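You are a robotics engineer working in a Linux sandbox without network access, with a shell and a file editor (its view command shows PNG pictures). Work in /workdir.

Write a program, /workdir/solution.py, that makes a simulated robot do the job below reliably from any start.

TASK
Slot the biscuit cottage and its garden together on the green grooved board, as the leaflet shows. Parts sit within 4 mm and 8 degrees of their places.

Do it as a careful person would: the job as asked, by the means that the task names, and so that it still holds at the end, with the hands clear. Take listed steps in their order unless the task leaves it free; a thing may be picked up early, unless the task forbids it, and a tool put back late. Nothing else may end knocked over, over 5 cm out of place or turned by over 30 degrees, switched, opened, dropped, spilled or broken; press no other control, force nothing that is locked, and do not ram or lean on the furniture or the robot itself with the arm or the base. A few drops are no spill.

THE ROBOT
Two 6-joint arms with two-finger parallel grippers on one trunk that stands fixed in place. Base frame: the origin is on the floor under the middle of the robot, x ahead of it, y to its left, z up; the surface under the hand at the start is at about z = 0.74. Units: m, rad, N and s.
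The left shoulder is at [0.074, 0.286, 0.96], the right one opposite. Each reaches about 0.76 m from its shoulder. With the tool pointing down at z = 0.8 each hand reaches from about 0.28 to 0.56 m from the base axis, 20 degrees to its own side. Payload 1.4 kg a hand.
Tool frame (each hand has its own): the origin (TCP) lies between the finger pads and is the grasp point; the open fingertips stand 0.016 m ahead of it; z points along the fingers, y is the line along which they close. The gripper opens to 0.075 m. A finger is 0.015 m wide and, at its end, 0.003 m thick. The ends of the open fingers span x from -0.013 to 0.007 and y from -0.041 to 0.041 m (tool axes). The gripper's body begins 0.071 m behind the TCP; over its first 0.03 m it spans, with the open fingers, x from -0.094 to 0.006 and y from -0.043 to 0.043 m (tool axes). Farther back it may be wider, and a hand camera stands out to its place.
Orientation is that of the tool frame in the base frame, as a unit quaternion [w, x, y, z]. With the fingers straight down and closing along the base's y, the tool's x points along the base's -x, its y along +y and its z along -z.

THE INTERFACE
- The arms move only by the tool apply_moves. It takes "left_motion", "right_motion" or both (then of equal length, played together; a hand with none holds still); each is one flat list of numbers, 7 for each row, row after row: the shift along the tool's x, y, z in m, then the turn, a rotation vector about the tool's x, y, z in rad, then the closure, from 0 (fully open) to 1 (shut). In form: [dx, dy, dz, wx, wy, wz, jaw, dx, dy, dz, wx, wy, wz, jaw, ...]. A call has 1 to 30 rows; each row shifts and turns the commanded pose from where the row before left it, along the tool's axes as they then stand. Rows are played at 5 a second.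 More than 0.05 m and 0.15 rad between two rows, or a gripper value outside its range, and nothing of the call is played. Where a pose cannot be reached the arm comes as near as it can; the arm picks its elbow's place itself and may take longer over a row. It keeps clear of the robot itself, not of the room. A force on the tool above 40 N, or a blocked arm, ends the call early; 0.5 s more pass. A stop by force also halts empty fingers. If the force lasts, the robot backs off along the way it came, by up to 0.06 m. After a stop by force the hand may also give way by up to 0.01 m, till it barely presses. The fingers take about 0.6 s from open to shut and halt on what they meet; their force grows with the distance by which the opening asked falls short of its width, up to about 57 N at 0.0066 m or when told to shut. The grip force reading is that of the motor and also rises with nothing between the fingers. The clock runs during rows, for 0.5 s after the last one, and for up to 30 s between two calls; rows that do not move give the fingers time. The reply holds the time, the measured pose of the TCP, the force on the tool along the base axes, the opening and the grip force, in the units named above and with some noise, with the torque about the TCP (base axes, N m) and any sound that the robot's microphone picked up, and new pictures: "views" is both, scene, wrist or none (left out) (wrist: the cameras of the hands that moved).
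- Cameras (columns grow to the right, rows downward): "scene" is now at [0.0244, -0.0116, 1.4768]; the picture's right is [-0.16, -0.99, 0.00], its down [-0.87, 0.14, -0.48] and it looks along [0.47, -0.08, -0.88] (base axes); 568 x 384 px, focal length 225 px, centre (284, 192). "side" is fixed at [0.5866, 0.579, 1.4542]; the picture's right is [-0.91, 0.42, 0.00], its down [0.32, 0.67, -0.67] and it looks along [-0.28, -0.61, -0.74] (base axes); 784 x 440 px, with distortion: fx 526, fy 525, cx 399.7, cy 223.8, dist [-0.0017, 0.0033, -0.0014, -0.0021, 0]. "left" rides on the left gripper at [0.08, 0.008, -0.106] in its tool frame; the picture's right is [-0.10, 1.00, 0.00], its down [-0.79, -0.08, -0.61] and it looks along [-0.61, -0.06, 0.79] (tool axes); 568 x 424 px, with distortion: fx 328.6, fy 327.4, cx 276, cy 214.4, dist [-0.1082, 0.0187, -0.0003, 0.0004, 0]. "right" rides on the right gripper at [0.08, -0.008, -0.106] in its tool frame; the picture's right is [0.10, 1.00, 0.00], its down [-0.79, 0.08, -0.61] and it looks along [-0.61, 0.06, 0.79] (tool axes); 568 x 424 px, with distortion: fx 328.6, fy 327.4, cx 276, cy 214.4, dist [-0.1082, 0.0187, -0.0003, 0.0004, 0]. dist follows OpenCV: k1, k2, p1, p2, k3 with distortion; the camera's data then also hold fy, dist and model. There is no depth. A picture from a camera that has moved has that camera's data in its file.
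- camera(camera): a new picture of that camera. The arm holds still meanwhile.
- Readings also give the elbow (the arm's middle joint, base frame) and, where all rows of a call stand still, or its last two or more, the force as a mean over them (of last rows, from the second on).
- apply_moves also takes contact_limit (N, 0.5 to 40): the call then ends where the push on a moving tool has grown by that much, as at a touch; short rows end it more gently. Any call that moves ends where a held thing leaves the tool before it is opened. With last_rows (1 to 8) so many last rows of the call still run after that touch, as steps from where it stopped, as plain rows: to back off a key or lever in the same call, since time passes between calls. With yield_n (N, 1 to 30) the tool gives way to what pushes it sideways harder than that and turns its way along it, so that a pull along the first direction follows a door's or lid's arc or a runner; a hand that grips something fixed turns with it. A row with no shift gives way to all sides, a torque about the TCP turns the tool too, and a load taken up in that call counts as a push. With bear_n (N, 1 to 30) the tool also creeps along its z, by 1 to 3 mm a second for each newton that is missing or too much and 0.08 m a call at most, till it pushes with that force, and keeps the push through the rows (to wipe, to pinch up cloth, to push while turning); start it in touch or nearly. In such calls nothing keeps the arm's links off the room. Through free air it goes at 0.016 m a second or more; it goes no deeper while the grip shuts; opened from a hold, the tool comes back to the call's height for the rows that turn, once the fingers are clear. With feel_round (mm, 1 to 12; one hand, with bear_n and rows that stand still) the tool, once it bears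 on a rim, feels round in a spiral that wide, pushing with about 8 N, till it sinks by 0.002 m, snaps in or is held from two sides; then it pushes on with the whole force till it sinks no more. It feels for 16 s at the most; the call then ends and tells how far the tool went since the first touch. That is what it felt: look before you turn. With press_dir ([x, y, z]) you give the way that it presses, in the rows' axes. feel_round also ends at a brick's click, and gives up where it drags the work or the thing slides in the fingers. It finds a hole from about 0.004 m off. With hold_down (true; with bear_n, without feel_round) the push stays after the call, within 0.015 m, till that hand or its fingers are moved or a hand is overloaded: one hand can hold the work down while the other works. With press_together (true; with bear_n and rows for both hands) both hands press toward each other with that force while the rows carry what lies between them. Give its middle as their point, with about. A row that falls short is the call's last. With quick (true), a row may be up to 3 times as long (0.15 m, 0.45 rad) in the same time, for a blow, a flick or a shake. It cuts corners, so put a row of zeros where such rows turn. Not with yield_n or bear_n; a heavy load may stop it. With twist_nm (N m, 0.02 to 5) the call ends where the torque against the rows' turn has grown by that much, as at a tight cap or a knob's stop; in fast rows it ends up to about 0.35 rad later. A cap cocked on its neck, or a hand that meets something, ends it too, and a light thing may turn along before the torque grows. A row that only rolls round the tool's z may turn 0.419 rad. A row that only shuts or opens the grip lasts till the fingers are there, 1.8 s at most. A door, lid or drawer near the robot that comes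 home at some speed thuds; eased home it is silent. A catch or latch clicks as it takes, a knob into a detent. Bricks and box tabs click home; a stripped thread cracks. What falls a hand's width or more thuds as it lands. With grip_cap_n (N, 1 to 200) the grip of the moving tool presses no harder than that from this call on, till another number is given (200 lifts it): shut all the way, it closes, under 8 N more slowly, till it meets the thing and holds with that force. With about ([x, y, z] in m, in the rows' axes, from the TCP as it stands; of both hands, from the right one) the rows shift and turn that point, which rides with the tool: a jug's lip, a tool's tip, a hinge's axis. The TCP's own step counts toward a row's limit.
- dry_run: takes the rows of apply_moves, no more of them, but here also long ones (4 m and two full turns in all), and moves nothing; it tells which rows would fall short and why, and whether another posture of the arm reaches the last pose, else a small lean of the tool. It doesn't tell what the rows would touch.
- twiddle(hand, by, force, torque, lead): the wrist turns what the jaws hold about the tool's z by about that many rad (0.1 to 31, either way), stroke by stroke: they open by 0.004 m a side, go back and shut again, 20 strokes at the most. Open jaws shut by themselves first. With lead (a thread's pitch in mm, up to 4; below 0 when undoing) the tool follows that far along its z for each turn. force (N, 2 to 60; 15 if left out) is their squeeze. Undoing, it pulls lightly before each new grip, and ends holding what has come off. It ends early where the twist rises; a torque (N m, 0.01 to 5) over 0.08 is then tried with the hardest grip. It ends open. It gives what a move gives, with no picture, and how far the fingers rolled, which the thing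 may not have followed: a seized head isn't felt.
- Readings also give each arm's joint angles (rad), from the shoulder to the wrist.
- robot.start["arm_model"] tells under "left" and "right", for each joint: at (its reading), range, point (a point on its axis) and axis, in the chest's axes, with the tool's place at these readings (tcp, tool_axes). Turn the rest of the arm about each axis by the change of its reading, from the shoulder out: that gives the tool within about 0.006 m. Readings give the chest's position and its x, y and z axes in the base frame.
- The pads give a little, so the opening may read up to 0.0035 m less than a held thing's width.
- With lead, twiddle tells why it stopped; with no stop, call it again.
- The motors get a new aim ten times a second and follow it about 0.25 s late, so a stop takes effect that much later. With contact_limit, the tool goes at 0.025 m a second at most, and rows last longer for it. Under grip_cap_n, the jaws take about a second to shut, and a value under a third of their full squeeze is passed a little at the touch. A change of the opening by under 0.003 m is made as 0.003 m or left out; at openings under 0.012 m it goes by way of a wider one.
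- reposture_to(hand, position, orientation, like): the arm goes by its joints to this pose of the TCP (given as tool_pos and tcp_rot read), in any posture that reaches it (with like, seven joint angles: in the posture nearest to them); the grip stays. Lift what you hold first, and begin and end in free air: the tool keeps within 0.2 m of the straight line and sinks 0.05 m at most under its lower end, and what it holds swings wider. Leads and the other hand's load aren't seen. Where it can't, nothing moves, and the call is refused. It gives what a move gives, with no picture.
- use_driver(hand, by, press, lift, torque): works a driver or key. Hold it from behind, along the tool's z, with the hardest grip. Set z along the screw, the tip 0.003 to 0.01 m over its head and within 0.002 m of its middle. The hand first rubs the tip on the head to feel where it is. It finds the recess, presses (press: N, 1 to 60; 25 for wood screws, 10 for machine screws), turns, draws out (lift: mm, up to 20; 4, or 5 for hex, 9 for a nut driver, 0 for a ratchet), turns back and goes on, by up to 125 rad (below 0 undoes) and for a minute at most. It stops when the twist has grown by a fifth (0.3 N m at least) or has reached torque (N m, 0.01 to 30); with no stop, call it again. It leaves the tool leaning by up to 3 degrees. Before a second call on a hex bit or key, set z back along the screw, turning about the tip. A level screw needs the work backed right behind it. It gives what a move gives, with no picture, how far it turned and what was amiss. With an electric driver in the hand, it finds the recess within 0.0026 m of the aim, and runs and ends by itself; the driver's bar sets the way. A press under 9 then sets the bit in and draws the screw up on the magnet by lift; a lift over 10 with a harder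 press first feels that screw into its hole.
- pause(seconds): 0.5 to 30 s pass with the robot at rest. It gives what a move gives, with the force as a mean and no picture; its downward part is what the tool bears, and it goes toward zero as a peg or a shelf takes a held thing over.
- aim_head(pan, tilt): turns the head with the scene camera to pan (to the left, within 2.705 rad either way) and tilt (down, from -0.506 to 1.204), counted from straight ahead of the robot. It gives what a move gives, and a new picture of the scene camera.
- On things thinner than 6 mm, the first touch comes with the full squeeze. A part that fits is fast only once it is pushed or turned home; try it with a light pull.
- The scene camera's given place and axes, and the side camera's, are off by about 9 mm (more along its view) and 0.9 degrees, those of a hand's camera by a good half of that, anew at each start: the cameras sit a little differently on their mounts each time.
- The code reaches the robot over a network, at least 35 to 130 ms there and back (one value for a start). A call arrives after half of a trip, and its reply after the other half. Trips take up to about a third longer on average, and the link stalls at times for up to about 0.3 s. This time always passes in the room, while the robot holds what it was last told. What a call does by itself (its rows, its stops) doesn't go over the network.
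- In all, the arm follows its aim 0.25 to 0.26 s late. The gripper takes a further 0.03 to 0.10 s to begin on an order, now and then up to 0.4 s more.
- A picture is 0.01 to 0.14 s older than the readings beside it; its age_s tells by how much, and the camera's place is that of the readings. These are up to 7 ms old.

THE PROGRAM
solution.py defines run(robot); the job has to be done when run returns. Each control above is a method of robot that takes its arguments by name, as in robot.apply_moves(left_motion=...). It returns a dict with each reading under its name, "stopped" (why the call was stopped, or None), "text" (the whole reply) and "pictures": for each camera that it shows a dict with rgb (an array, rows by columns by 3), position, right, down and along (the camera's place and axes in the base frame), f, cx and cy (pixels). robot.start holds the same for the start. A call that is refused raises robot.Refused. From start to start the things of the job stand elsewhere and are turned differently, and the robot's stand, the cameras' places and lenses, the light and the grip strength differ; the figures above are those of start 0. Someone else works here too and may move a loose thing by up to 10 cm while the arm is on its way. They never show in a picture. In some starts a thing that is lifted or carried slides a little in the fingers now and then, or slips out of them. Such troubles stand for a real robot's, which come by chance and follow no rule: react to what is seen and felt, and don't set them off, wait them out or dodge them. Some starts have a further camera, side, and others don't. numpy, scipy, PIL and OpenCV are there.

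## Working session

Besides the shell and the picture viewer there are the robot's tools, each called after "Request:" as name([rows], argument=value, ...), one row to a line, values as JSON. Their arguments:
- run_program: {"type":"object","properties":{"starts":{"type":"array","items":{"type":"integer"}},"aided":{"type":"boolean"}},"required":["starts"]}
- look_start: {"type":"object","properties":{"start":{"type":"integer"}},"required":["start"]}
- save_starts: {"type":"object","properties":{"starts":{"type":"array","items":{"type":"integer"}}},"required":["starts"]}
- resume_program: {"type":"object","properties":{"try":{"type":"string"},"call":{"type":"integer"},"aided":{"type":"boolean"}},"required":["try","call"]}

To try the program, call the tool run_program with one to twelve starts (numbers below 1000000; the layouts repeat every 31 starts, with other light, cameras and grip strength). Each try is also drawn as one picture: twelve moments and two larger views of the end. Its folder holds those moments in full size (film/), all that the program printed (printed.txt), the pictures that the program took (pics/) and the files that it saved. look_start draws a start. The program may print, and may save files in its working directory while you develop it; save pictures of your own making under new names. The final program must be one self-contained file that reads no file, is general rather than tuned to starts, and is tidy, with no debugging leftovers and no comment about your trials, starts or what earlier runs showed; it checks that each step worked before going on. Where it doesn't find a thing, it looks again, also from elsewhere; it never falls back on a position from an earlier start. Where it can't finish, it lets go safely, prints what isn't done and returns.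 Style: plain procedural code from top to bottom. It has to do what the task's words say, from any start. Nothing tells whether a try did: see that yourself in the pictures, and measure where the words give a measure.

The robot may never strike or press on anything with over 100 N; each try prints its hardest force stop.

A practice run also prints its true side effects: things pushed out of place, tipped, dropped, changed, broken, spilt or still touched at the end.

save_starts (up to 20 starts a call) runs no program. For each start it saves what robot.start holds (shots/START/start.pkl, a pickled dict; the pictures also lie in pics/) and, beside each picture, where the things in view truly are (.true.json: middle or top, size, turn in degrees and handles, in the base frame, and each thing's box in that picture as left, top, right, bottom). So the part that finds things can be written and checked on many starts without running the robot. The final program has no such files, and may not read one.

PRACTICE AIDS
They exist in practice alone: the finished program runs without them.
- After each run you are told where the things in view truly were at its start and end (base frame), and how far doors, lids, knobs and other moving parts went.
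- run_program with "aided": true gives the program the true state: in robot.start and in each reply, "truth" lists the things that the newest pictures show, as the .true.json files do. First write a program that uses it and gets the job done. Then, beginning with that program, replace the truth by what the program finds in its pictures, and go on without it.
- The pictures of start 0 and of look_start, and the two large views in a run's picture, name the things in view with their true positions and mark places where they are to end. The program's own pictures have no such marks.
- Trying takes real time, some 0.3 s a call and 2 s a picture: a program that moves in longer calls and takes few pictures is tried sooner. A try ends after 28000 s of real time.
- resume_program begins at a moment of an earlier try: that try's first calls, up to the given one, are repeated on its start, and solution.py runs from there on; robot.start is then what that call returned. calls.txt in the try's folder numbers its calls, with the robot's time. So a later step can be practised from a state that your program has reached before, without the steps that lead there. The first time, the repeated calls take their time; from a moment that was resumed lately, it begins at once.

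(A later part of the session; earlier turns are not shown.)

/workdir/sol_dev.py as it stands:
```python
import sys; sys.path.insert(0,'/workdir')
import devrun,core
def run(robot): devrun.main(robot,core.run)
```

```bash
cd /workdir && cat src/k_run.py && cat src/j_job.py
```

```text
# ---------------------------------------------------------------- the job

def open_work(world, kind):
    """The places of this kind that are not yet filled, and the parts that are not yet in a place."""
    places, names = [], [name for name, thing in world["things"].items() if thing["kind"] == kind]
    for place in PLACES[kind]:
        there = [name for name in names if world["things"][name]["parent"] == "board"
                 and sits_at(world, name, pose_of(world, "board") @ place)]
        if there:
            names.remove(there[0])
        else:
            places.append(place)
    return places, names


def build(world, kind):
    """Fills the places of one kind of part, the hardest first, but a fallen part before all; True once all are filled."""
    world["failed"] = []
    for _ in range(2 * len(PLACES[kind]) + 10):
        places, names = open_work(world, kind)
        if not places or any(children(world, hand) for hand in HANDS) or any(missing(world, name) for name in ["board", *names]):
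            break
        fallen = [name for name in names if has_fallen(world["things"][name])]
        plans = [plan_route(world, kind, fallen[:1] or names, place) for place in places]
        costs = [plan["cost"] if plan else np.inf for plan in plans]
        if max(costs) > AWKWARD and not fallen and ease_reach(world, kind, names, places[np.argmax(costs)]):
            continue
        plan = (min if fallen else max)(filter(None, plans), key=lambda plan: plan["cost"], default=None)
        if plan is None:
            break
        if not (take(world, plan) and deliver(world, plan)):
            world["failed"].append(plan)
    return not open_work(world, kind)[0]


def review(world):
    """Looks the work over from both sides, and searches for any part that is plainly no longer where it was set."""
    shares = {name: [] for name in children(world, "board") if world["things"][name]["kind"] not in COVERED}
    for hand in HANDS:
        if watch(world, hand, showing(world, "board"), (0.22, 0.3), (40, 70)):
            view = look(world, hand)
            if fits(track(world, view, "board", NUDGED)):
                for name, seen in shares.items():
                    seen += [share for share in [track(world, view, name, UNSETTLED)] if share is not None]
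        park(world, hand)
    for name, seen in shares.items():
        if not (fits(max(seen, default=None)) and in_place(world, name)):
            inspect(world, name) or seek(world, name)


def clear_hands(world):
    """Puts down on the table whatever a hand still holds, and draws both hands back."""
    for hand in HANDS:
        for name in children(world, hand):
            grip = grip_at(inv(world["things"][name]["local"]), world["reading"][hand + "_grip_width"] / MM, 0)
            station = station_for_held(world, hand, grip, name, dumping_seats(world, name))
            if station:
                travel(world, hand, joints_for(shoulder_of(world, hand), shift(z=2 * MM) @ station["tools"][0]))
            world["things"][name].update(parent=None, local=pose_of(world, name))
            set_opening(world, hand, opening_for(grip, 4 * MM))
            play(world, hand, [])
    park_both(world)


def assemble(world):
    """Follows the leaflet step by step, then looks the work over and mends what has come out of place."""
    if not survey(world):
        print("Not done: the board or some of the kit was not found.")
    elif all(build(world, kind) for kind in ORDER):
        return_board(world)
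        review(world)
        for kind in ORDER:
            if kind not in COVERED:
                build(world, kind)


def run(robot):
    world = new_world(robot)
    for stage in (assemble, clear_hands):
        try:
            stage(world)
        except robot.Refused as refusal:
            print("The robot refused a call:", refusal)
    for kind in ORDER:
        if open_work(world, kind)[0]:
            print(f"Not done: {len(open_work(world, kind)[0])} x {kind} not in place.")
# ---------------------------------------------------------------- taking and setting parts

IN_HAND = spread(1.5, 0.6, 1.5, 0.6, 2, 0.6)
SLIDES = (spread(4, 0.3, 4, 0.5, 6, 0.5), spread(10, 0.5, 10, 2, 18, 2))
PRESSED = spread(0.7, 0.2, 0.7, 0.4, 4, 0.4)
THIN = 12 * MM


def jostle(world, plate):
    """Allows for a loose plate having shifted a little under a part."""
    if plate:
        loosen(world, plate, on_table(0.7, 0.4))


def standoff(world, hand, name, tool, opening):
    """The pose, just clear of the part, from which the fingers slide straight onto it at this tool pose."""
    shoulder, around = shoulder_of(world, hand), surroundings(world, [name])
    part, out = cKDTree(skin_of(bodies_of(world, [name]))), way_out(pose_of(world, name))
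    if opening < THIN + 14 * MM:
        out = unit(out - (out @ tool[:3, 1]) * tool[:3, 1])
    options = [(-np.inf, shift(*out * 0.02) @ tool)]
    for way in (out, unit(out - tool[:3, 2]), -tool[:3, 2]):
        room = 12 * MM
        for far in np.arange(0.02, 0.11, 0.01):
            pose = shift(*way * far) @ tool
            if strain(world, hand, pose) == np.inf:
                break
            joints = joints_for(shoulder, pose)
            room = min(room, arm_gap(world, around, hand, joints, opening))
            clear = min(part.query(skin_of(arm_bodies(shoulder, joints, 0)[:2]))[0].min(), 18 * MM)
            options.append((room + clear - far / 20, pose))
    return max(options, key=lambda option: option[0])[1]


def squeeze(world, hand, grip, kind):
    """Shuts the fingers gently: to a capped force or, on a biscuit's faces, where a cap is overshot, to a set opening.

    The jaws go by whole millimetres from where they stand, by twice that when under 10 mm, and make up any
    rest with a jerk; so the opening asked for lies just over one of these steps."""
    if grip["width"] < THIN:
        set_opening(world, hand, 5.15 * MM + 2 * ((world["reading"][hand + "_grip_width"] - 0.35 * MM) % MM))
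        play(world, hand, [world["aim"][hand]] * 4, grip_cap_n=200)
        return
    set_opening(world, hand, 0)
    for _ in range(4):
        width = world["reading"][hand + "_grip_width"]
        play(world, hand, [world["aim"][hand]], grip_cap_n=4 if kind == "gumdrop" else 10)
        if width - world["reading"][hand + "_grip_width"] < MM:
            break


def holding(world, hand, grip):
    width, force = (world["reading"][hand + key] for key in ("_grip_width", "_gripper_force"))
    return -5 * MM < width - grip["width"] < 4 * MM and (force > 1.5 or grip["width"] > THIN)


def still_there(world, hand, name):
    """Looks at a thing once more before this hand goes down to it, if need be with the other hand too."""
    return (fits(track(world, look(world, hand), name, NUDGED))
            or watch(world, other(hand), showing(world, name))
            and fits(track(world, look(world, other(hand)), name, NUDGED)))


def take(world, plan):
    """Looks for the part once more, grips it and lifts it out of its seat; True if the hand then holds it."""
    hand, grip, name = plan["hand"], plan["grip"], plan["pick"]["name"]
    kind, group = world["things"][name]["kind"], world["things"][name]["parent"] or name
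    opening, tool = opening_for(grip, 8 * MM), plan["pick"]["likeness"] @ grip["tool"]
    planned = pose_of(world, name) @ tool
    away = standoff(world, hand, name, planned, opening) @ inv(planned)
    if not travel(world, hand, joints_for(shoulder_of(world, hand), away @ planned), opening):
        return False
    if not still_there(world, hand, group):
        seek(world, group)
        return False
    goal = pose_of(world, name) @ tool
    if np.linalg.norm(to_six(inv(planned) @ goal) * (1, 1, 1, 0.1, 0.1, 0.1)) > 12 * MM:
        return False
    arrived = (reach(world, hand, away @ goal, np.array([3, 1.2, 6]) * MM)
               and reach(world, hand, shift(*away[:3, 3] * 0.35) @ goal, np.array([3, 1.2, 4]) * MM, 2)
               and reach(world, hand, goal, np.array([2, 1, 1.5]) * MM, 3))
    if arrived:
        squeeze(world, hand, grip, kind)
    if not (arrived and holding(world, hand, grip)):
        set_opening(world, hand, opening)
        relax(world, hand)
        reach(world, hand, away @ goal, 6 * MM)
        if not inspect(world, name):
            seek(world, name)
        return False
    out = way_out(pose_of(world, name))
    off = to_six(inv(goal) @ pose_of(world, hand)) * (1, 0, 1, 0, 1, 0)
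    world["things"][name].update(parent=hand, local=inv(grip["tool"] @ turn(x=-grip["skew"]) @ from_six(off)))
    reset_unknowns(world, name, own_axes(world, name, IN_HAND))
    jostle(world, plan["pick"]["parent"])
    reach(world, hand, shift(*out * (plan["pick"]["entry"] + HOVER + 4 * MM)) @ pose_of(world, hand), 4 * MM)
    return True


def target_of(world, seat):
    """The pose in which a part is let go in this seat."""
    return pose_of(world, seat["parent"]) @ seat["local"] @ seat["tilt"] @ seat["likeness"]


def offset_from(world, name, target, way):
    """How high the part is above the target pose, and the most that a point near its foot is aside of it."""
    skin = SKINS[world["things"][name]["kind"]]
    points = skin[skin[:, 2] < 30 * MM][::7]
    off = carry(pose_of(world, name), points) - carry(target, points)
    return (off @ way).mean(), np.linalg.norm(off - np.outer(off @ way, way), axis=1).max()


def line_up(world, hand, name, seat, way):
    """Brings the held part to rest just above its seat, checking each step with the hand's camera; True if it is then in line."""
    for _ in range(8):
        height, aside = offset_from(world, name, target_of(world, seat), way)
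        if aside < 0.9 * MM and height < seat["entry"] + 8 * MM:
            return True
        hover = shift(*way * np.clip(height - MM, seat["entry"] + 4 * MM, seat["entry"] + 7 * MM))
        if not glide(world, hand, hover @ target_of(world, seat) @ inv(world["things"][name]["local"])):
            return False
        if seat["parent"]:
            track(world, look(world, hand), seat["parent"])
    return offset_from(world, name, target_of(world, seat), way)[1] < 2.5 * MM


def lower(world, hand, name, target, way):
    """Feeds the held part in step by step; True once it is down.

    Where slots or holes catch, it is raised and centred, or swayed under a light push. On a groove's rim
    that would only tip it in the fingers."""
    goal = target @ inv(world["things"][name]["local"])
    height, centrings, sways = offset_from(world, name, target, way)[0], 0, 0
    while height > 1.2 * MM:
        step = min(5.5 * MM, height + 2 * MM)
        if not glide(world, hand, shift(*way * (height - step)) @ goal, 4 * MM):
            return False
        before, (height, aside) = height, offset_from(world, name, target, way)
        push = -way @ pose_of(world, hand)[:3, :3] @ lead_of(world, hand)[:3]
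        if before - height < 0.4 * step and push > 6 * MM * slackness(world, hand):
            if height < 3 * MM:
                break
            if world["things"][name]["kind"] not in ENTRY or sways == 2:
                return False
            if aside > 1.7 * MM and centrings <= sways:
                centrings += 1
                relax(world, hand)
                reach(world, hand, shift(*way * (height + 3 * MM)) @ goal, MM, 3)
            elif aside < 5 * MM:
                sways += 1
                sway(world, hand, target[:3, 0] * (3.5 + sways) * MM, np.cross(way, target[:3, 0]) * 4 * MM)
            else:
                return False
            height = offset_from(world, name, target, way)[0]
    return True


def look_at_held(world, cameras, name, group, slacks):
    """Measures the held part against what it goes into; tells whether the cameras saw the one, and the other."""
    part_seen = group_seen = False
    for camera in cameras:
        view = look(world, camera)
        group_seen |= group is None or fits(track(world, view, group, NUDGED))
        part_seen |= fits(track(world, view, name, () if part_seen else slacks))
    return part_seen, group_seen


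def has_stayed(world, name, seat, camera):
    """Checks that a part sits where it was let go; it takes views from three sides to tell that it does not."""
    kind, local = world["things"][name]["kind"], seat["local"] @ seat["likeness"]
    for needed in (GOOD_SHARE, 0.6, 0.6):
        put(world, name, kind, seat["parent"], local, SETTLED if seat["parent"] else own_axes(world, name, on_table(3, 2)))
        share = confirm(world, look(world, camera), name)
        if (share or 0) >= needed and (seat["parent"] is None or sits_at(world, name, pose_of(world, seat["parent"]) @ local)):
            return True
        unlike = pose_of(world, camera + " camera")[:3, 3]
        camera = next((hand for hand in (other(camera), camera)
                       if watch(world, hand, [name], (0.2, 0.3), (25, 75), unlike)), camera)
    return fits(share) or inspect(world, name) or seek(world, name)


def let_go(world, hand, grip, name, seat, camera):
    """Opens the fingers, draws them clear and looks at the part."""
    opening = opening_for(grip, 4 * MM)
    set_opening(world, hand, opening)
    play(world, hand, [], grip_cap_n=200)
    let_go_at = seat["local"] @ (np.eye(4) if seat["parent"] else seat["tilt"]) @ seat["likeness"]
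    put(world, name, world["things"][name]["kind"], seat["parent"], let_go_at, SETTLED)
    jostle(world, seat["parent"])
    reach(world, hand, standoff(world, hand, name, pose_of(world, hand), opening), 6 * MM, 2)
    has_stayed(world, name, seat, camera)


def set_in(world, hand, grip, name, seat):
    """Carries the held part to a seat, feeds it in and, once it is seen to be down, lets go; False if it does not get so far."""
    group, way = seat["parent"], way_out(pose_of(world, seat["parent"]) @ seat["local"])
    hover = shift(*way * (seat["entry"] + HOVER + 3 * MM)) @ target_of(world, seat) @ grip["tool"]
    if not travel(world, hand, joints_for(shoulder_of(world, hand), hover)):
        return False
    cameras, misses = [hand], 0
    for _ in range(4):
        if not holding(world, hand, grip):
            return False
        unlike = pose_of(world, cameras[0] + " camera")[:3, 3]
        cameras = [other(hand)] * watch(world, other(hand), [name], unlike=unlike) + [hand]
        part_seen, group_seen = look_at_held(world, cameras, name, group, SLIDES)
        misses += not group_seen
        if misses == 2:
            seek(world, group)
            return False
        if np.linalg.norm(to_six(world["things"][name]["local"] @ grip["tool"]) * (1, 1, 1, 0.06, 0.06, 0.06)) > 12 * MM:
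            return False
        if not (part_seen and group_seen and line_up(world, hand, name, seat, way)):
            continue
        down = lower(world, hand, name, target_of(world, seat), way)
        relax(world, hand)
        jostle(world, group)
        loosen(world, name, own_axes(world, name, PRESSED))
        if holding(world, hand, grip) and (down or offset_from(world, name, target_of(world, seat), way)[0] < 6 * MM):
            if not look_at_held(world, cameras[:1], name, group, ())[0]:
                look_at_held(world, cameras, name, group, SLIDES)
            height, aside = offset_from(world, name, target_of(world, seat), way)
            if height < 4.5 * MM and aside < 4 * MM:
                let_go(world, hand, grip, name, seat, cameras[0])
                return True
        rise = seat["entry"] + HOVER + 3 * MM - offset_from(world, name, target_of(world, seat), way)[0]
        reach(world, hand, shift(*way * rise) @ pose_of(world, hand), 4 * MM, 2)
    return False


def station_for_held(world, hand, grip, name, seats):
    return best_station(world, {None: surroundings(world, [name])}, hand,
                        stations(world, hand, grip, world["things"][name]["kind"], seats), opening_for(grip, 4 * MM), np.inf)


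def deliver(world, plan):
    """Sets the held part in one of its seats or, failing that, anywhere it can wait; True if it got to its seat.

    A part that slips from the fingers is looked for in the seat under it, else all over the table."""
    hand, name, seat = plan["hand"], plan["pick"]["name"], plan["place"]
    kind = world["things"][name]["kind"]
    for attempt in range(9):
        if not holding(world, hand, plan["grip"]):
            break
        grip = dict(plan["grip"], tool=inv(world["things"][name]["local"]))
        seats = plan["targets"] if attempt < 4 else waiting_seats(world, kind) if attempt < 7 else dumping_seats(world, name)
        station = station_for_held(world, hand, grip, name, seats)
        seat = station or seat
        if station and set_in(world, hand, grip, name, station):
            return attempt < 4
    if not holding(world, hand, plan["grip"]):
        under = [each for each in (seat, plan["pick"]) if each["parent"] and np.linalg.norm(
            (target_of(world, each) - pose_of(world, name))[:3, 3] * (1, 1, 0.2)) < 0.02]
        if under:
            let_go(world, hand, plan["grip"], name, under[0], other(hand))
        else:
            set_opening(world, hand, opening_for(plan["grip"], 4 * MM))
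            relax(world, hand)
            seek(world, name)
    return False


# ---------------------------------------------------------------- sliding things into reach

RAKE_OPENING = {"board": 2 * MM, "roof": 66 * MM, "gumdrop": 8 * MM}
RAKE_SLACK = {"board": 6 * MM, "roof": 3 * MM, "gumdrop": 6 * MM}
SLIDE_LENGTHS = {"board": (0.04, 0.08), "roof": (0.05, 0.08), "gumdrop": (0.04, 0.07, 0.11, 0.15, 0.2)}
MOST_DRAWN, AWKWARD = 0.045, 2.5


def rake_options(kind, axis):
    """Where in a thing's frame the fingertips can slide it along this axis: behind a rail of the board, in a
    roof's two holes, or low down behind a gumdrop. Each option is a tool pose and its cost."""
    fingers = skin_of([{"pose": shift(y=side * RAKE_OPENING[kind] / 2), "solids": FINGERS[side]} for side in (-1, 1)])
    across, ball = np.cross(UP, axis), kind == "gumdrop"
    for lean, tilt, heading in product(np.arange(-50, 51, 10) if ball else np.arange(-30, 31, 15),
                                       np.arange(-70, 71, 5) if ball else [0], (0, 90, 180, 270)):
        tool = (turn(*across * lean * DEG) @ turn(*axis * tilt * DEG)
                @ turn(z=np.arctan2(axis[1], axis[0]) + heading * DEG) @ DOWN)
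        cost, tips = (lean ** 2 + tilt ** 2) * DEG ** 2, carry(tool, fingers)
        floor = tips[:, 2].min()
        tips = tips[tips[:, 2] < floor + {"board": 9, "roof": 1, "gumdrop": 20}[kind] * MM]
        ahead = tips @ axis + ball * np.interp((tips[:, 2] - floor) / MM + 3, *GUMDROP.T[::-1]) * MM
        touch = tips[ahead > ahead.max() - 2 * MM].mean(0)
        front = axis * ahead.max() + across * (touch @ across) + UP * floor
        if kind == "board":
            for rail in SHAPES["board"][1:1 + len(BOARD_GROOVES)]:
                low, high = np.sort(carry(rail["frame"], rail["box"]), 0)
                point = np.clip(-axis, low + 7 * MM * np.abs(across), high - 7 * MM * np.abs(across))
                yield shift(*point + 2.5 * MM * UP - RAKE_SLACK[kind] * axis - front) @ tool, cost + abs(point @ across) / 0.02
        elif kind == "roof" and abs(tool[0, 1]) > 0.99:
            yield shift(*3 * MM * UP - front) @ tool, cost
        elif ball and touch[2] - floor < 14 * MM and touch @ tool[:3, 2] > 0:
            yield shift(*3 * MM * UP - RAKE_SLACK[kind] * axis - front) @ tool, cost + heading % 180 / 200


def above(tool):
    return shift(z=0.014) @ tool @ shift(z=-0.025)


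def plan_rake(world, name, axis, distance):
    """Each hand and tool pose, in the thing's frame, with the room to slide it so far along this axis; best first."""
    kind, pose, options = world["things"][name]["kind"], pose_of(world, name), []
    with_it, without_it = surroundings(world, []), surroundings(world, [name, *children(world, name)])
    stroke = [shift(*axis * far) for far in np.arange(distance + RAKE_SLACK[kind], 0, -0.02)]
    for (tool, cost), hand in product(rake_options(kind, axis), HANDS):
        options.append((cost + max(strain(world, hand, pose @ each) for each in (tool, stroke[0] @ tool, above(tool))), hand, tool))
    for cost, hand, tool in sorted(options, key=lambda option: option[0]):
        shoulder = shoulder_of(world, hand)
        checks = [(above(tool), with_it, 6 * MM), (tool, without_it if kind == "roof" else with_it, MM)]
        if cost < np.inf and all(arm_gap(world, around, hand, joints_for(shoulder, pose @ each), RAKE_OPENING[kind]) > least
                                 for each, around, least in checks + [(step @ tool, without_it, 2 * MM) for step in stroke]):
            yield hand, tool


def rake(world, name, axis, distance):
    """Slides a thing along one of its own axes with the fingertips and looks where it went; False if no hand gets there."""
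    kind, planned = world["things"][name]["kind"], pose_of(world, name)
    for hand, tool in islice(plan_rake(world, name, axis, distance), 4):
        if travel(world, hand, joints_for(shoulder_of(world, hand), planned @ above(tool)), RAKE_OPENING[kind]):
            break
    else:
        return False
    if not still_there(world, hand, name):
        return seek(world, name)
    pose = pose_of(world, name)
    way, start = pose[:3, :3] @ axis, pose @ tool
    if (np.linalg.norm((pose - planned)[:3, 3]) < 8 * MM and reach(world, hand, shift(z=0.014) @ start, 1.5 * MM)
            and reach(world, hand, start, 1.2 * MM, 2)):
        for far in np.linspace(0, distance + RAKE_SLACK[kind], int(distance / 0.025) + 3)[1:]:
            lag = glide(world, hand, shift(*way * far) @ start, 4 * MM) and far - (pose_of(world, hand) - start)[:3, 3] @ way
            if not lag or lag > 0.025:
                break
        else:
            play(world, hand, [shift(*way * lag) @ world["aim"][hand]], 4 * MM)
    moved = way * max((pose_of(world, hand) - start)[:3, 3] @ way - RAKE_SLACK[kind], 0)
    relax(world, hand)
    world["drawn"] += moved * (name == "board")
    lay_down(world, name, shift(*moved) @ pose)
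    for clear in (shift(*0.012 * UP - 4 * MM * way) @ pose_of(world, hand), shift(*moved) @ pose @ above(tool)):
        glide(world, hand, clear)
    return still_there(world, hand, name) or seek(world, name)


def free_slides(world, name):
    """The straight slides of a thing that bump into nothing and that a hand can do, as axis and distance.

    Those that end most in the open come first."""
    kind, pose, group = world["things"][name]["kind"], pose_of(world, name), [name, *children(world, name)]
    skin, around, slides = skin_of(bodies_of(world, group))[::5], surroundings(world, group), []
    least = min(gap(around, skin, np.zeros(len(skin))) - MM, 4 * MM)
    if kind == "gumdrop":
        axes = [turn(z=angle)[:3, 0] @ pose[:3, :3] for angle in np.arange(0, 360, 5) * DEG]
    else:
        axes = [turn(z=angle)[:3, 0].round() for angle in np.arange(0, 360, 90) * DEG]
    for number, axis in enumerate(axes):
        for distance in SLIDE_LENGTHS[kind]:
            track = np.concatenate([skin + pose[:3, :3] @ axis * far for far in np.arange(distance, 0, -0.01)])
            end = carry(pose, axis * distance)
            if end[0] < min(world["front"] + 0.03, pose[0, 3]) or gap(around, track, np.zeros(len(track))) < least:
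                break
            crowding = max(0.07 - around["things"].query(end)[0], 0) + 2 * max(0.06 - end[1] + world["wall"], 0)
            slides.append((crowding + abs(end[0] - 0.35) / 4 + distance / 6, number, distance))
    possible = cache(lambda number, distance: any(plan_rake(world, name, axes[number], distance)))
    return ((axes[number], distance) for _, number, distance in sorted(slides)
            if possible(number, 0.0) and possible(number, distance))


def hardship(world, kind, sources, targets):
    """The cost of the best move between these seats, up to a limit."""
    plan = plan_move(world, kind, sources, targets)
    return min(plan["cost"], 10) if plan else 10


def ease_reach(world, kind, names, place):
    """Slides a loose part that is hard to pick up, or else the board, to where the hands do better; False if nothing helps."""
    targets, sources = seats_for(kind, place), seats_of(world, names)
    loose = [name for name in names if kind in RAKE_OPENING and world["things"][name]["parent"] is None]
    stuck = bool(loose) and hardship(world, kind, sources, sources) > DETOUR
    for name in loose if stuck else ["board"]:
        thing, options = world["things"][name], []
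        home = thing["local"]
        for axis, distance in chain([(UP, 0.0)], islice(free_slides(world, name), 8)):
            thing["local"] = home @ shift(*axis * distance)
            sources = seats_of(world, [name] if stuck else names)
            hard_end = sources if stuck else targets
            cost = min(hardship(world, kind, sources, targets), hardship(world, kind, hard_end, hard_end) + 2 * DETOUR)
            thing["local"] = home
            too_far = not stuck and np.linalg.norm(world["drawn"] + home[:3, :3] @ axis * distance) > MOST_DRAWN
            options.append((cost + (0.7 + too_far if distance else 0), axis, distance))
            if stuck and cost < 1:
                break
        for cost, axis, distance in sorted(options[1:], key=lambda option: option[0]):
            if cost < options[0][0] and rake(world, name, axis, distance):
                return True
    return False


def return_board(world):
    """Slides the board back to within a few centimetres of where it was, as long as that makes headway."""
    away = np.inf
    while MOST_DRAWN < np.linalg.norm(world["drawn"]) < away - 5 * MM:
        drawn, away = world["drawn"] @ pose_of(world, "board")[:3, :3], np.linalg.norm(world["drawn"])
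        axis = -np.sign(drawn) * (np.abs(drawn) == np.abs(drawn).max())
        rake(world, "board", axis, min(abs(drawn @ axis) - 0.02, 0.07))
```

```bash
cd /workdir && cp -r src src_v9 && cp sol_dev.py solution.py && cat devrun.py
```

```text
"""dev wrapper: logs world snapshots at each picture, and prints what the helpers do"""
import sys,time,copy,pickle
import core
from core import *
LOG=[];T0=time.time()
def say(*a): print('%4d'%(time.time()-T0),*a,flush=True)
def snap(w): return copy.deepcopy({k:(v.astype('f8') if k=='cov' else v) for k,v in w.items() if k not in('robot','reading','lens')})|{'reading':{k:v for k,v in w['reading'].items() if k not in('pictures','arm_model')}}
def f(x,k=1e3,n=1): return np.round(np.asarray(x,float)*k,n)
def six(x): return '%s %s'%(f(x[:3]),f(x[3:],1/DEG))
class Spy:
    def __init__(s,r): s.r=r;s.start=r.start;s.Refused=r.Refused;s.n=0;s.truth=None
    def __getattr__(s,k):
        def call(**a):
            r=getattr(s.r,k)(**a);s.n+=1;s.last=r
            if r.get('truth'): s.truth=r['truth']
            ex=[l for l in r['text'].split('\n') if 'sound' in l or 'reach' in l or 'leant' in l or 'clear of' in l]
            if r.get('stopped') or ex: say('  !! call',s.n,k,r.get('stopped'),ex)
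            return r
        return call
def wrap(name,after):
    g=getattr(core,name)
    def h(*a,**k):
        r=g(*a,**k);after(r,*a,**k);return r
    setattr(core,name,h)
def _look(v,w,c):
    pic=dict(w['robot'].last['pictures'][c]);pic['rgb']=cv2.imencode('.png',pic['rgb'])[1]
    LOG.append({'world':snap(w),'camera':c,'pic':pic,'call':w['robot'].n,'truth':w['robot'].truth});v['no']=len(LOG)-1
wrap('look',_look)
_track=core.track
def track_(w,v,name,*a,**k):
    b=inv(pose_of(w,v['camera']))@pose_of(w,name);l=w['things'][name]['local'].copy();r=_track(w,v,name,*a,**k)
    say('   pic',v.get('no'),v['camera'][:5],name,None if r is None else round(r,2),'rel',f(np.linalg.norm(to_six(inv(b)@inv(pose_of(w,v['camera']))@pose_of(w,name))[:3])),'own',six(to_six(inv(l)@w['things'][name]['local'])),true_off(w,name) if w['things'][name]['parent'] in('board',*HANDS) else '')
    if 'no' in v: LOG[v['no']]['after']=snap(w)
    return r
core.track=track_
wrap('travel',lambda r,w,h,*a,**k:say('  travel',h,r,f(pose_of(w,h)[:3,3],1,3),'lead',six(core.lead_of(w,h)),'call',w['robot'].n))
def main(robot,body):
    out=sys.stdout;sys.stdout=open('dev.txt','w',buffering=1)
    try: body(Spy(robot))
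    except Exception:
        import traceback;traceback.print_exc(file=sys.stdout);traceback.print_exc(file=out)
    finally:
        pickle.dump(LOG,open('log.pkl','wb'));pickle.dump(STEPS,open('steps.pkl','wb'));sys.stdout=out
        pickle.dump([x for h in HANDS for x in [e for e in LOG if e['camera']==h][:1]],open('lens.pkl','wb'))
def desc(p):
    T=p['grip']['tool'];return '%s %s %s%+d at %s tilt %d cost %.1f to %s %s'%(p['pick']['name'],p['hand'],'face' if p['grip']['width']<.012 else 'edge',round(np.degrees(np.arctan2(T[2,0],-T[2,2]))),f(T[:3,3],n=0),round(to_six(p['place']['tilt'])[3]/DEG),p['cost'],p['place']['parent'],f(p['place']['local'][:2,3],n=0))
_take=core.take
def take_(w,p):
    say('TAKE',desc(p),'call',w['robot'].n);r=_take(w,p);say(' took',r,w['reading'][p['hand']+'_grip_width'],w['reading'][p['hand']+'_gripper_force'],'call',w['robot'].n);return r
core.take=take_
def _set(r,w,h,g,n,seat):
    k=w['things'][n]['kind'];say(' set',r,n,'misfit',f(min(dev_misfit(w,n,q) for q in PLACES[k]),1),'pre',' '.join(TR),'call',w['robot'].n,'t',w['reading']['t']);TR.clear()
_seek=core.seek
def seek_(w,n):
    b=pose_of(w,n)[:3,3];say('SEEK',n,f(b,n=0),'call',w['robot'].n);r=_seek(w,n);say(' sought',r,n,f(pose_of(w,n)[:3,3],n=0));return r
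core.seek=seek_
_rake=core.rake
def rake_(w,n,t,d):
    say('RAKE',n,six(to_six(pose_of(w,n))),'way',f(pose_of(w,n)[:2,:3]@t,1,2),f(d),'call',w['robot'].n);r=_rake(w,n,t,d);say(' raked',r,n,six(to_six(pose_of(w,n))));return r
core.rake=rake_
wrap('table_sightings',lambda r,w,v,n,*a:say('   sight',n,[(round(float(s),2),*f(p[:2,3],n=0).tolist()) for s,p in r]))
wrap('set_in',_set)
_off=core.offset_from;TR=[]
def off_(w,n,t,way):
    r=_off(w,n,t,way);h=w['things'][n]['parent'];e='%.1f/%.1f/%.0f'%(r[0]*1e3,r[1]*1e3,-(pose_of(w,h)[:3,:3]@core.lead_of(w,h)[:3])@way*1e3)
    if not TR or TR[-1]!=e: TR.append(e)
    return r
core.offset_from=off_
def _low(r,*a): say('  lower',r,' '.join(TR));TR.clear()
wrap('lower',_low)
def _lin(r,*a): say('  line',r,' '.join(TR));TR.clear()
wrap('line_up',_lin)
wrap('sway',lambda r,*a:TR.append('W'))
wrap('watch',lambda r,w,h,n,*a,**k:say('  watch',h,r,'dist',f(np.linalg.norm((pose_of(w,h+' camera')-pose_of(w,n[0]))[:3,3]),n=0)))
STEPS=[]
_open=core.open_work
def open_(w,k):
    if not STEPS or STEPS[-1]['call']!=w['robot'].n: STEPS.append({'call':w['robot'].n,'kind':k,'world':snap(w)})
    return _open(w,k)
core.open_work=open_
def restore(robot,run,call):
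    import glob
    d=glob.glob(f'/workdir/runs/{run}*/')[0];S=[s for s in pickle.load(open(d+'steps.pkl','rb')) if s['call']==call][0]
    w=S['world'];w.setdefault('drawn',np.zeros(3));w.setdefault('front',.2);w['robot']=robot;robot.n=call;w['lens']={}
    for h in HANDS:
        q=dict(next(x for x in pickle.load(open(d+'lens.pkl','rb')) if x['camera']==h)['pic']);q['rgb']=cv2.imdecode(q['rgb'],1);w['lens'][h]=make_view(q);LOG.append({'camera':h,'pic':dict(q,rgb=cv2.imencode('.png',q['rgb'])[1]),'world':snap(w)})
    return w,S['kind']
def true_off(w,name):
    '''true minus estimated place of a part's middle against the board (board axes, mm)'''
    T=w['robot'].truth
    if not T: return ''
    k=w['things'][name]['kind'];B=[t for t in T if 'board' in t['name']];P=[t for t in T if t['name'].startswith(k)]
    if not(B and P) or k not in SKINS or k=='board': return ''
    Bt=shift(*B[0]['centre'][:2],TABLE_Z)@turn(z=B[0]['yaw']*DEG)
    e=carry(inv(pose_of(w,'board'))@pose_of(w,name),(SKINS[k].min(0)+SKINS[k].max(0))/2)
    t=min(P,key=lambda t:np.linalg.norm(carry(inv(Bt),np.array(t['centre']))-e))
    return 'TRUE-EST %s tilt %s/%.0f'%(f(carry(inv(Bt),np.array(t['centre']))-e),t['tilt'],np.degrees(np.arccos(pose_of(w,name)[2,2])))
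def _reach(r,w,h,g,*a): say('   reach',r,six(to_six(inv(g)@pose_of(w,h))),'call',w['robot'].n)
wrap('reach',_reach)
def _survey(r,w):
    say('survey',r)
    for n in children(w,None): say('  ',n,six(to_six(pose_of(w,n))))
wrap('survey',_survey)
wrap('build',lambda r,w,k:r or say('FAILED',k))
_review=core.review
def review_(w): say('REVIEW call',w['robot'].n);_review(w)
core.review=review_
def _end(r,w):
    say('END t',w['reading']['t'],'cpu',round(time.process_time()),'open',{k:len(_open(w,k)[0]) for k in ORDER if _open(w,k)[0]})
    say('  worst',max((min(dev_misfit(w,n,q) for q in PLACES[t['kind']]),n) for n,t in w['things'].items() if t['kind'] in PLACES))
wrap('clear_hands',_end)
def dev_misfit(w,n,q):
    return core.misfit(w,n,pose_of(w,'board')@q)
wrap('measure_room',lambda r,w,v:say('  room wall',f(w['wall'],n=0),'leaflet',f(w['leaflet'],n=0)))
wrap('squeeze',lambda r,w,h,*a:say('   squeezed',f(w['reading'][h+'_grip_width']),w['reading'][h+'_gripper_force']))

PLAYS=open('plays.txt','w',buffering=1) if 'runs' not in __import__('os').listdir('.') else None
def _play(r,w,h,*a,**k):
    if PLAYS:
        R=w['reading'];T=read_pose(R,h);L=core.lead_of(w,h)
        print(w['robot'].n,h[0],'t',R['t'],'pos',f(T[:3,3]),'lead',f(T[:3,:3]@L[:3]),f(T[:3,:3]@L[3:],1/DEG),'dq',f(joints_for(SHOULDER[h],w['aim'][h])-w['joints'][h],n=0),'q',f(w['joints'][h],1,2),'F',R.get(h+'_force'),f(R[h+'_grip_width']),R[h+'_gripper_force'],file=PLAYS)
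wrap('play',_play)

def tilt_of(P): return round(float(np.degrees(np.arccos(np.clip(P[2,2],-1,1)))))
def _lp(r,w,k,clues,near):
    say('   likely',[(round(float(s),2),*f(carry(p,SKINS[k].mean(0)),n=0).tolist(),tilt_of(p)) for s,p in r]);LOG[-1]['likely']=(k,near,r)
wrap('likely_poses',_lp)
def _ft(r,w,n,near):
    k=w['things'][n]['kind'];P=pose_of(w,n);T=[t for t in w['robot'].truth or [] if t['name'].startswith(k)];m=carry(P,(SKINS[k].min(0)+SKINS[k].max(0))/2)
    t=min(T,key=lambda t:np.linalg.norm(t['centre']-m),default=None)
    say('  tumbled',r,n,f(m,n=0),'tilt',tilt_of(P),t and (f(t['centre'],n=0),t.get('tilt')))
wrap('find_tumbled',_ft)
```

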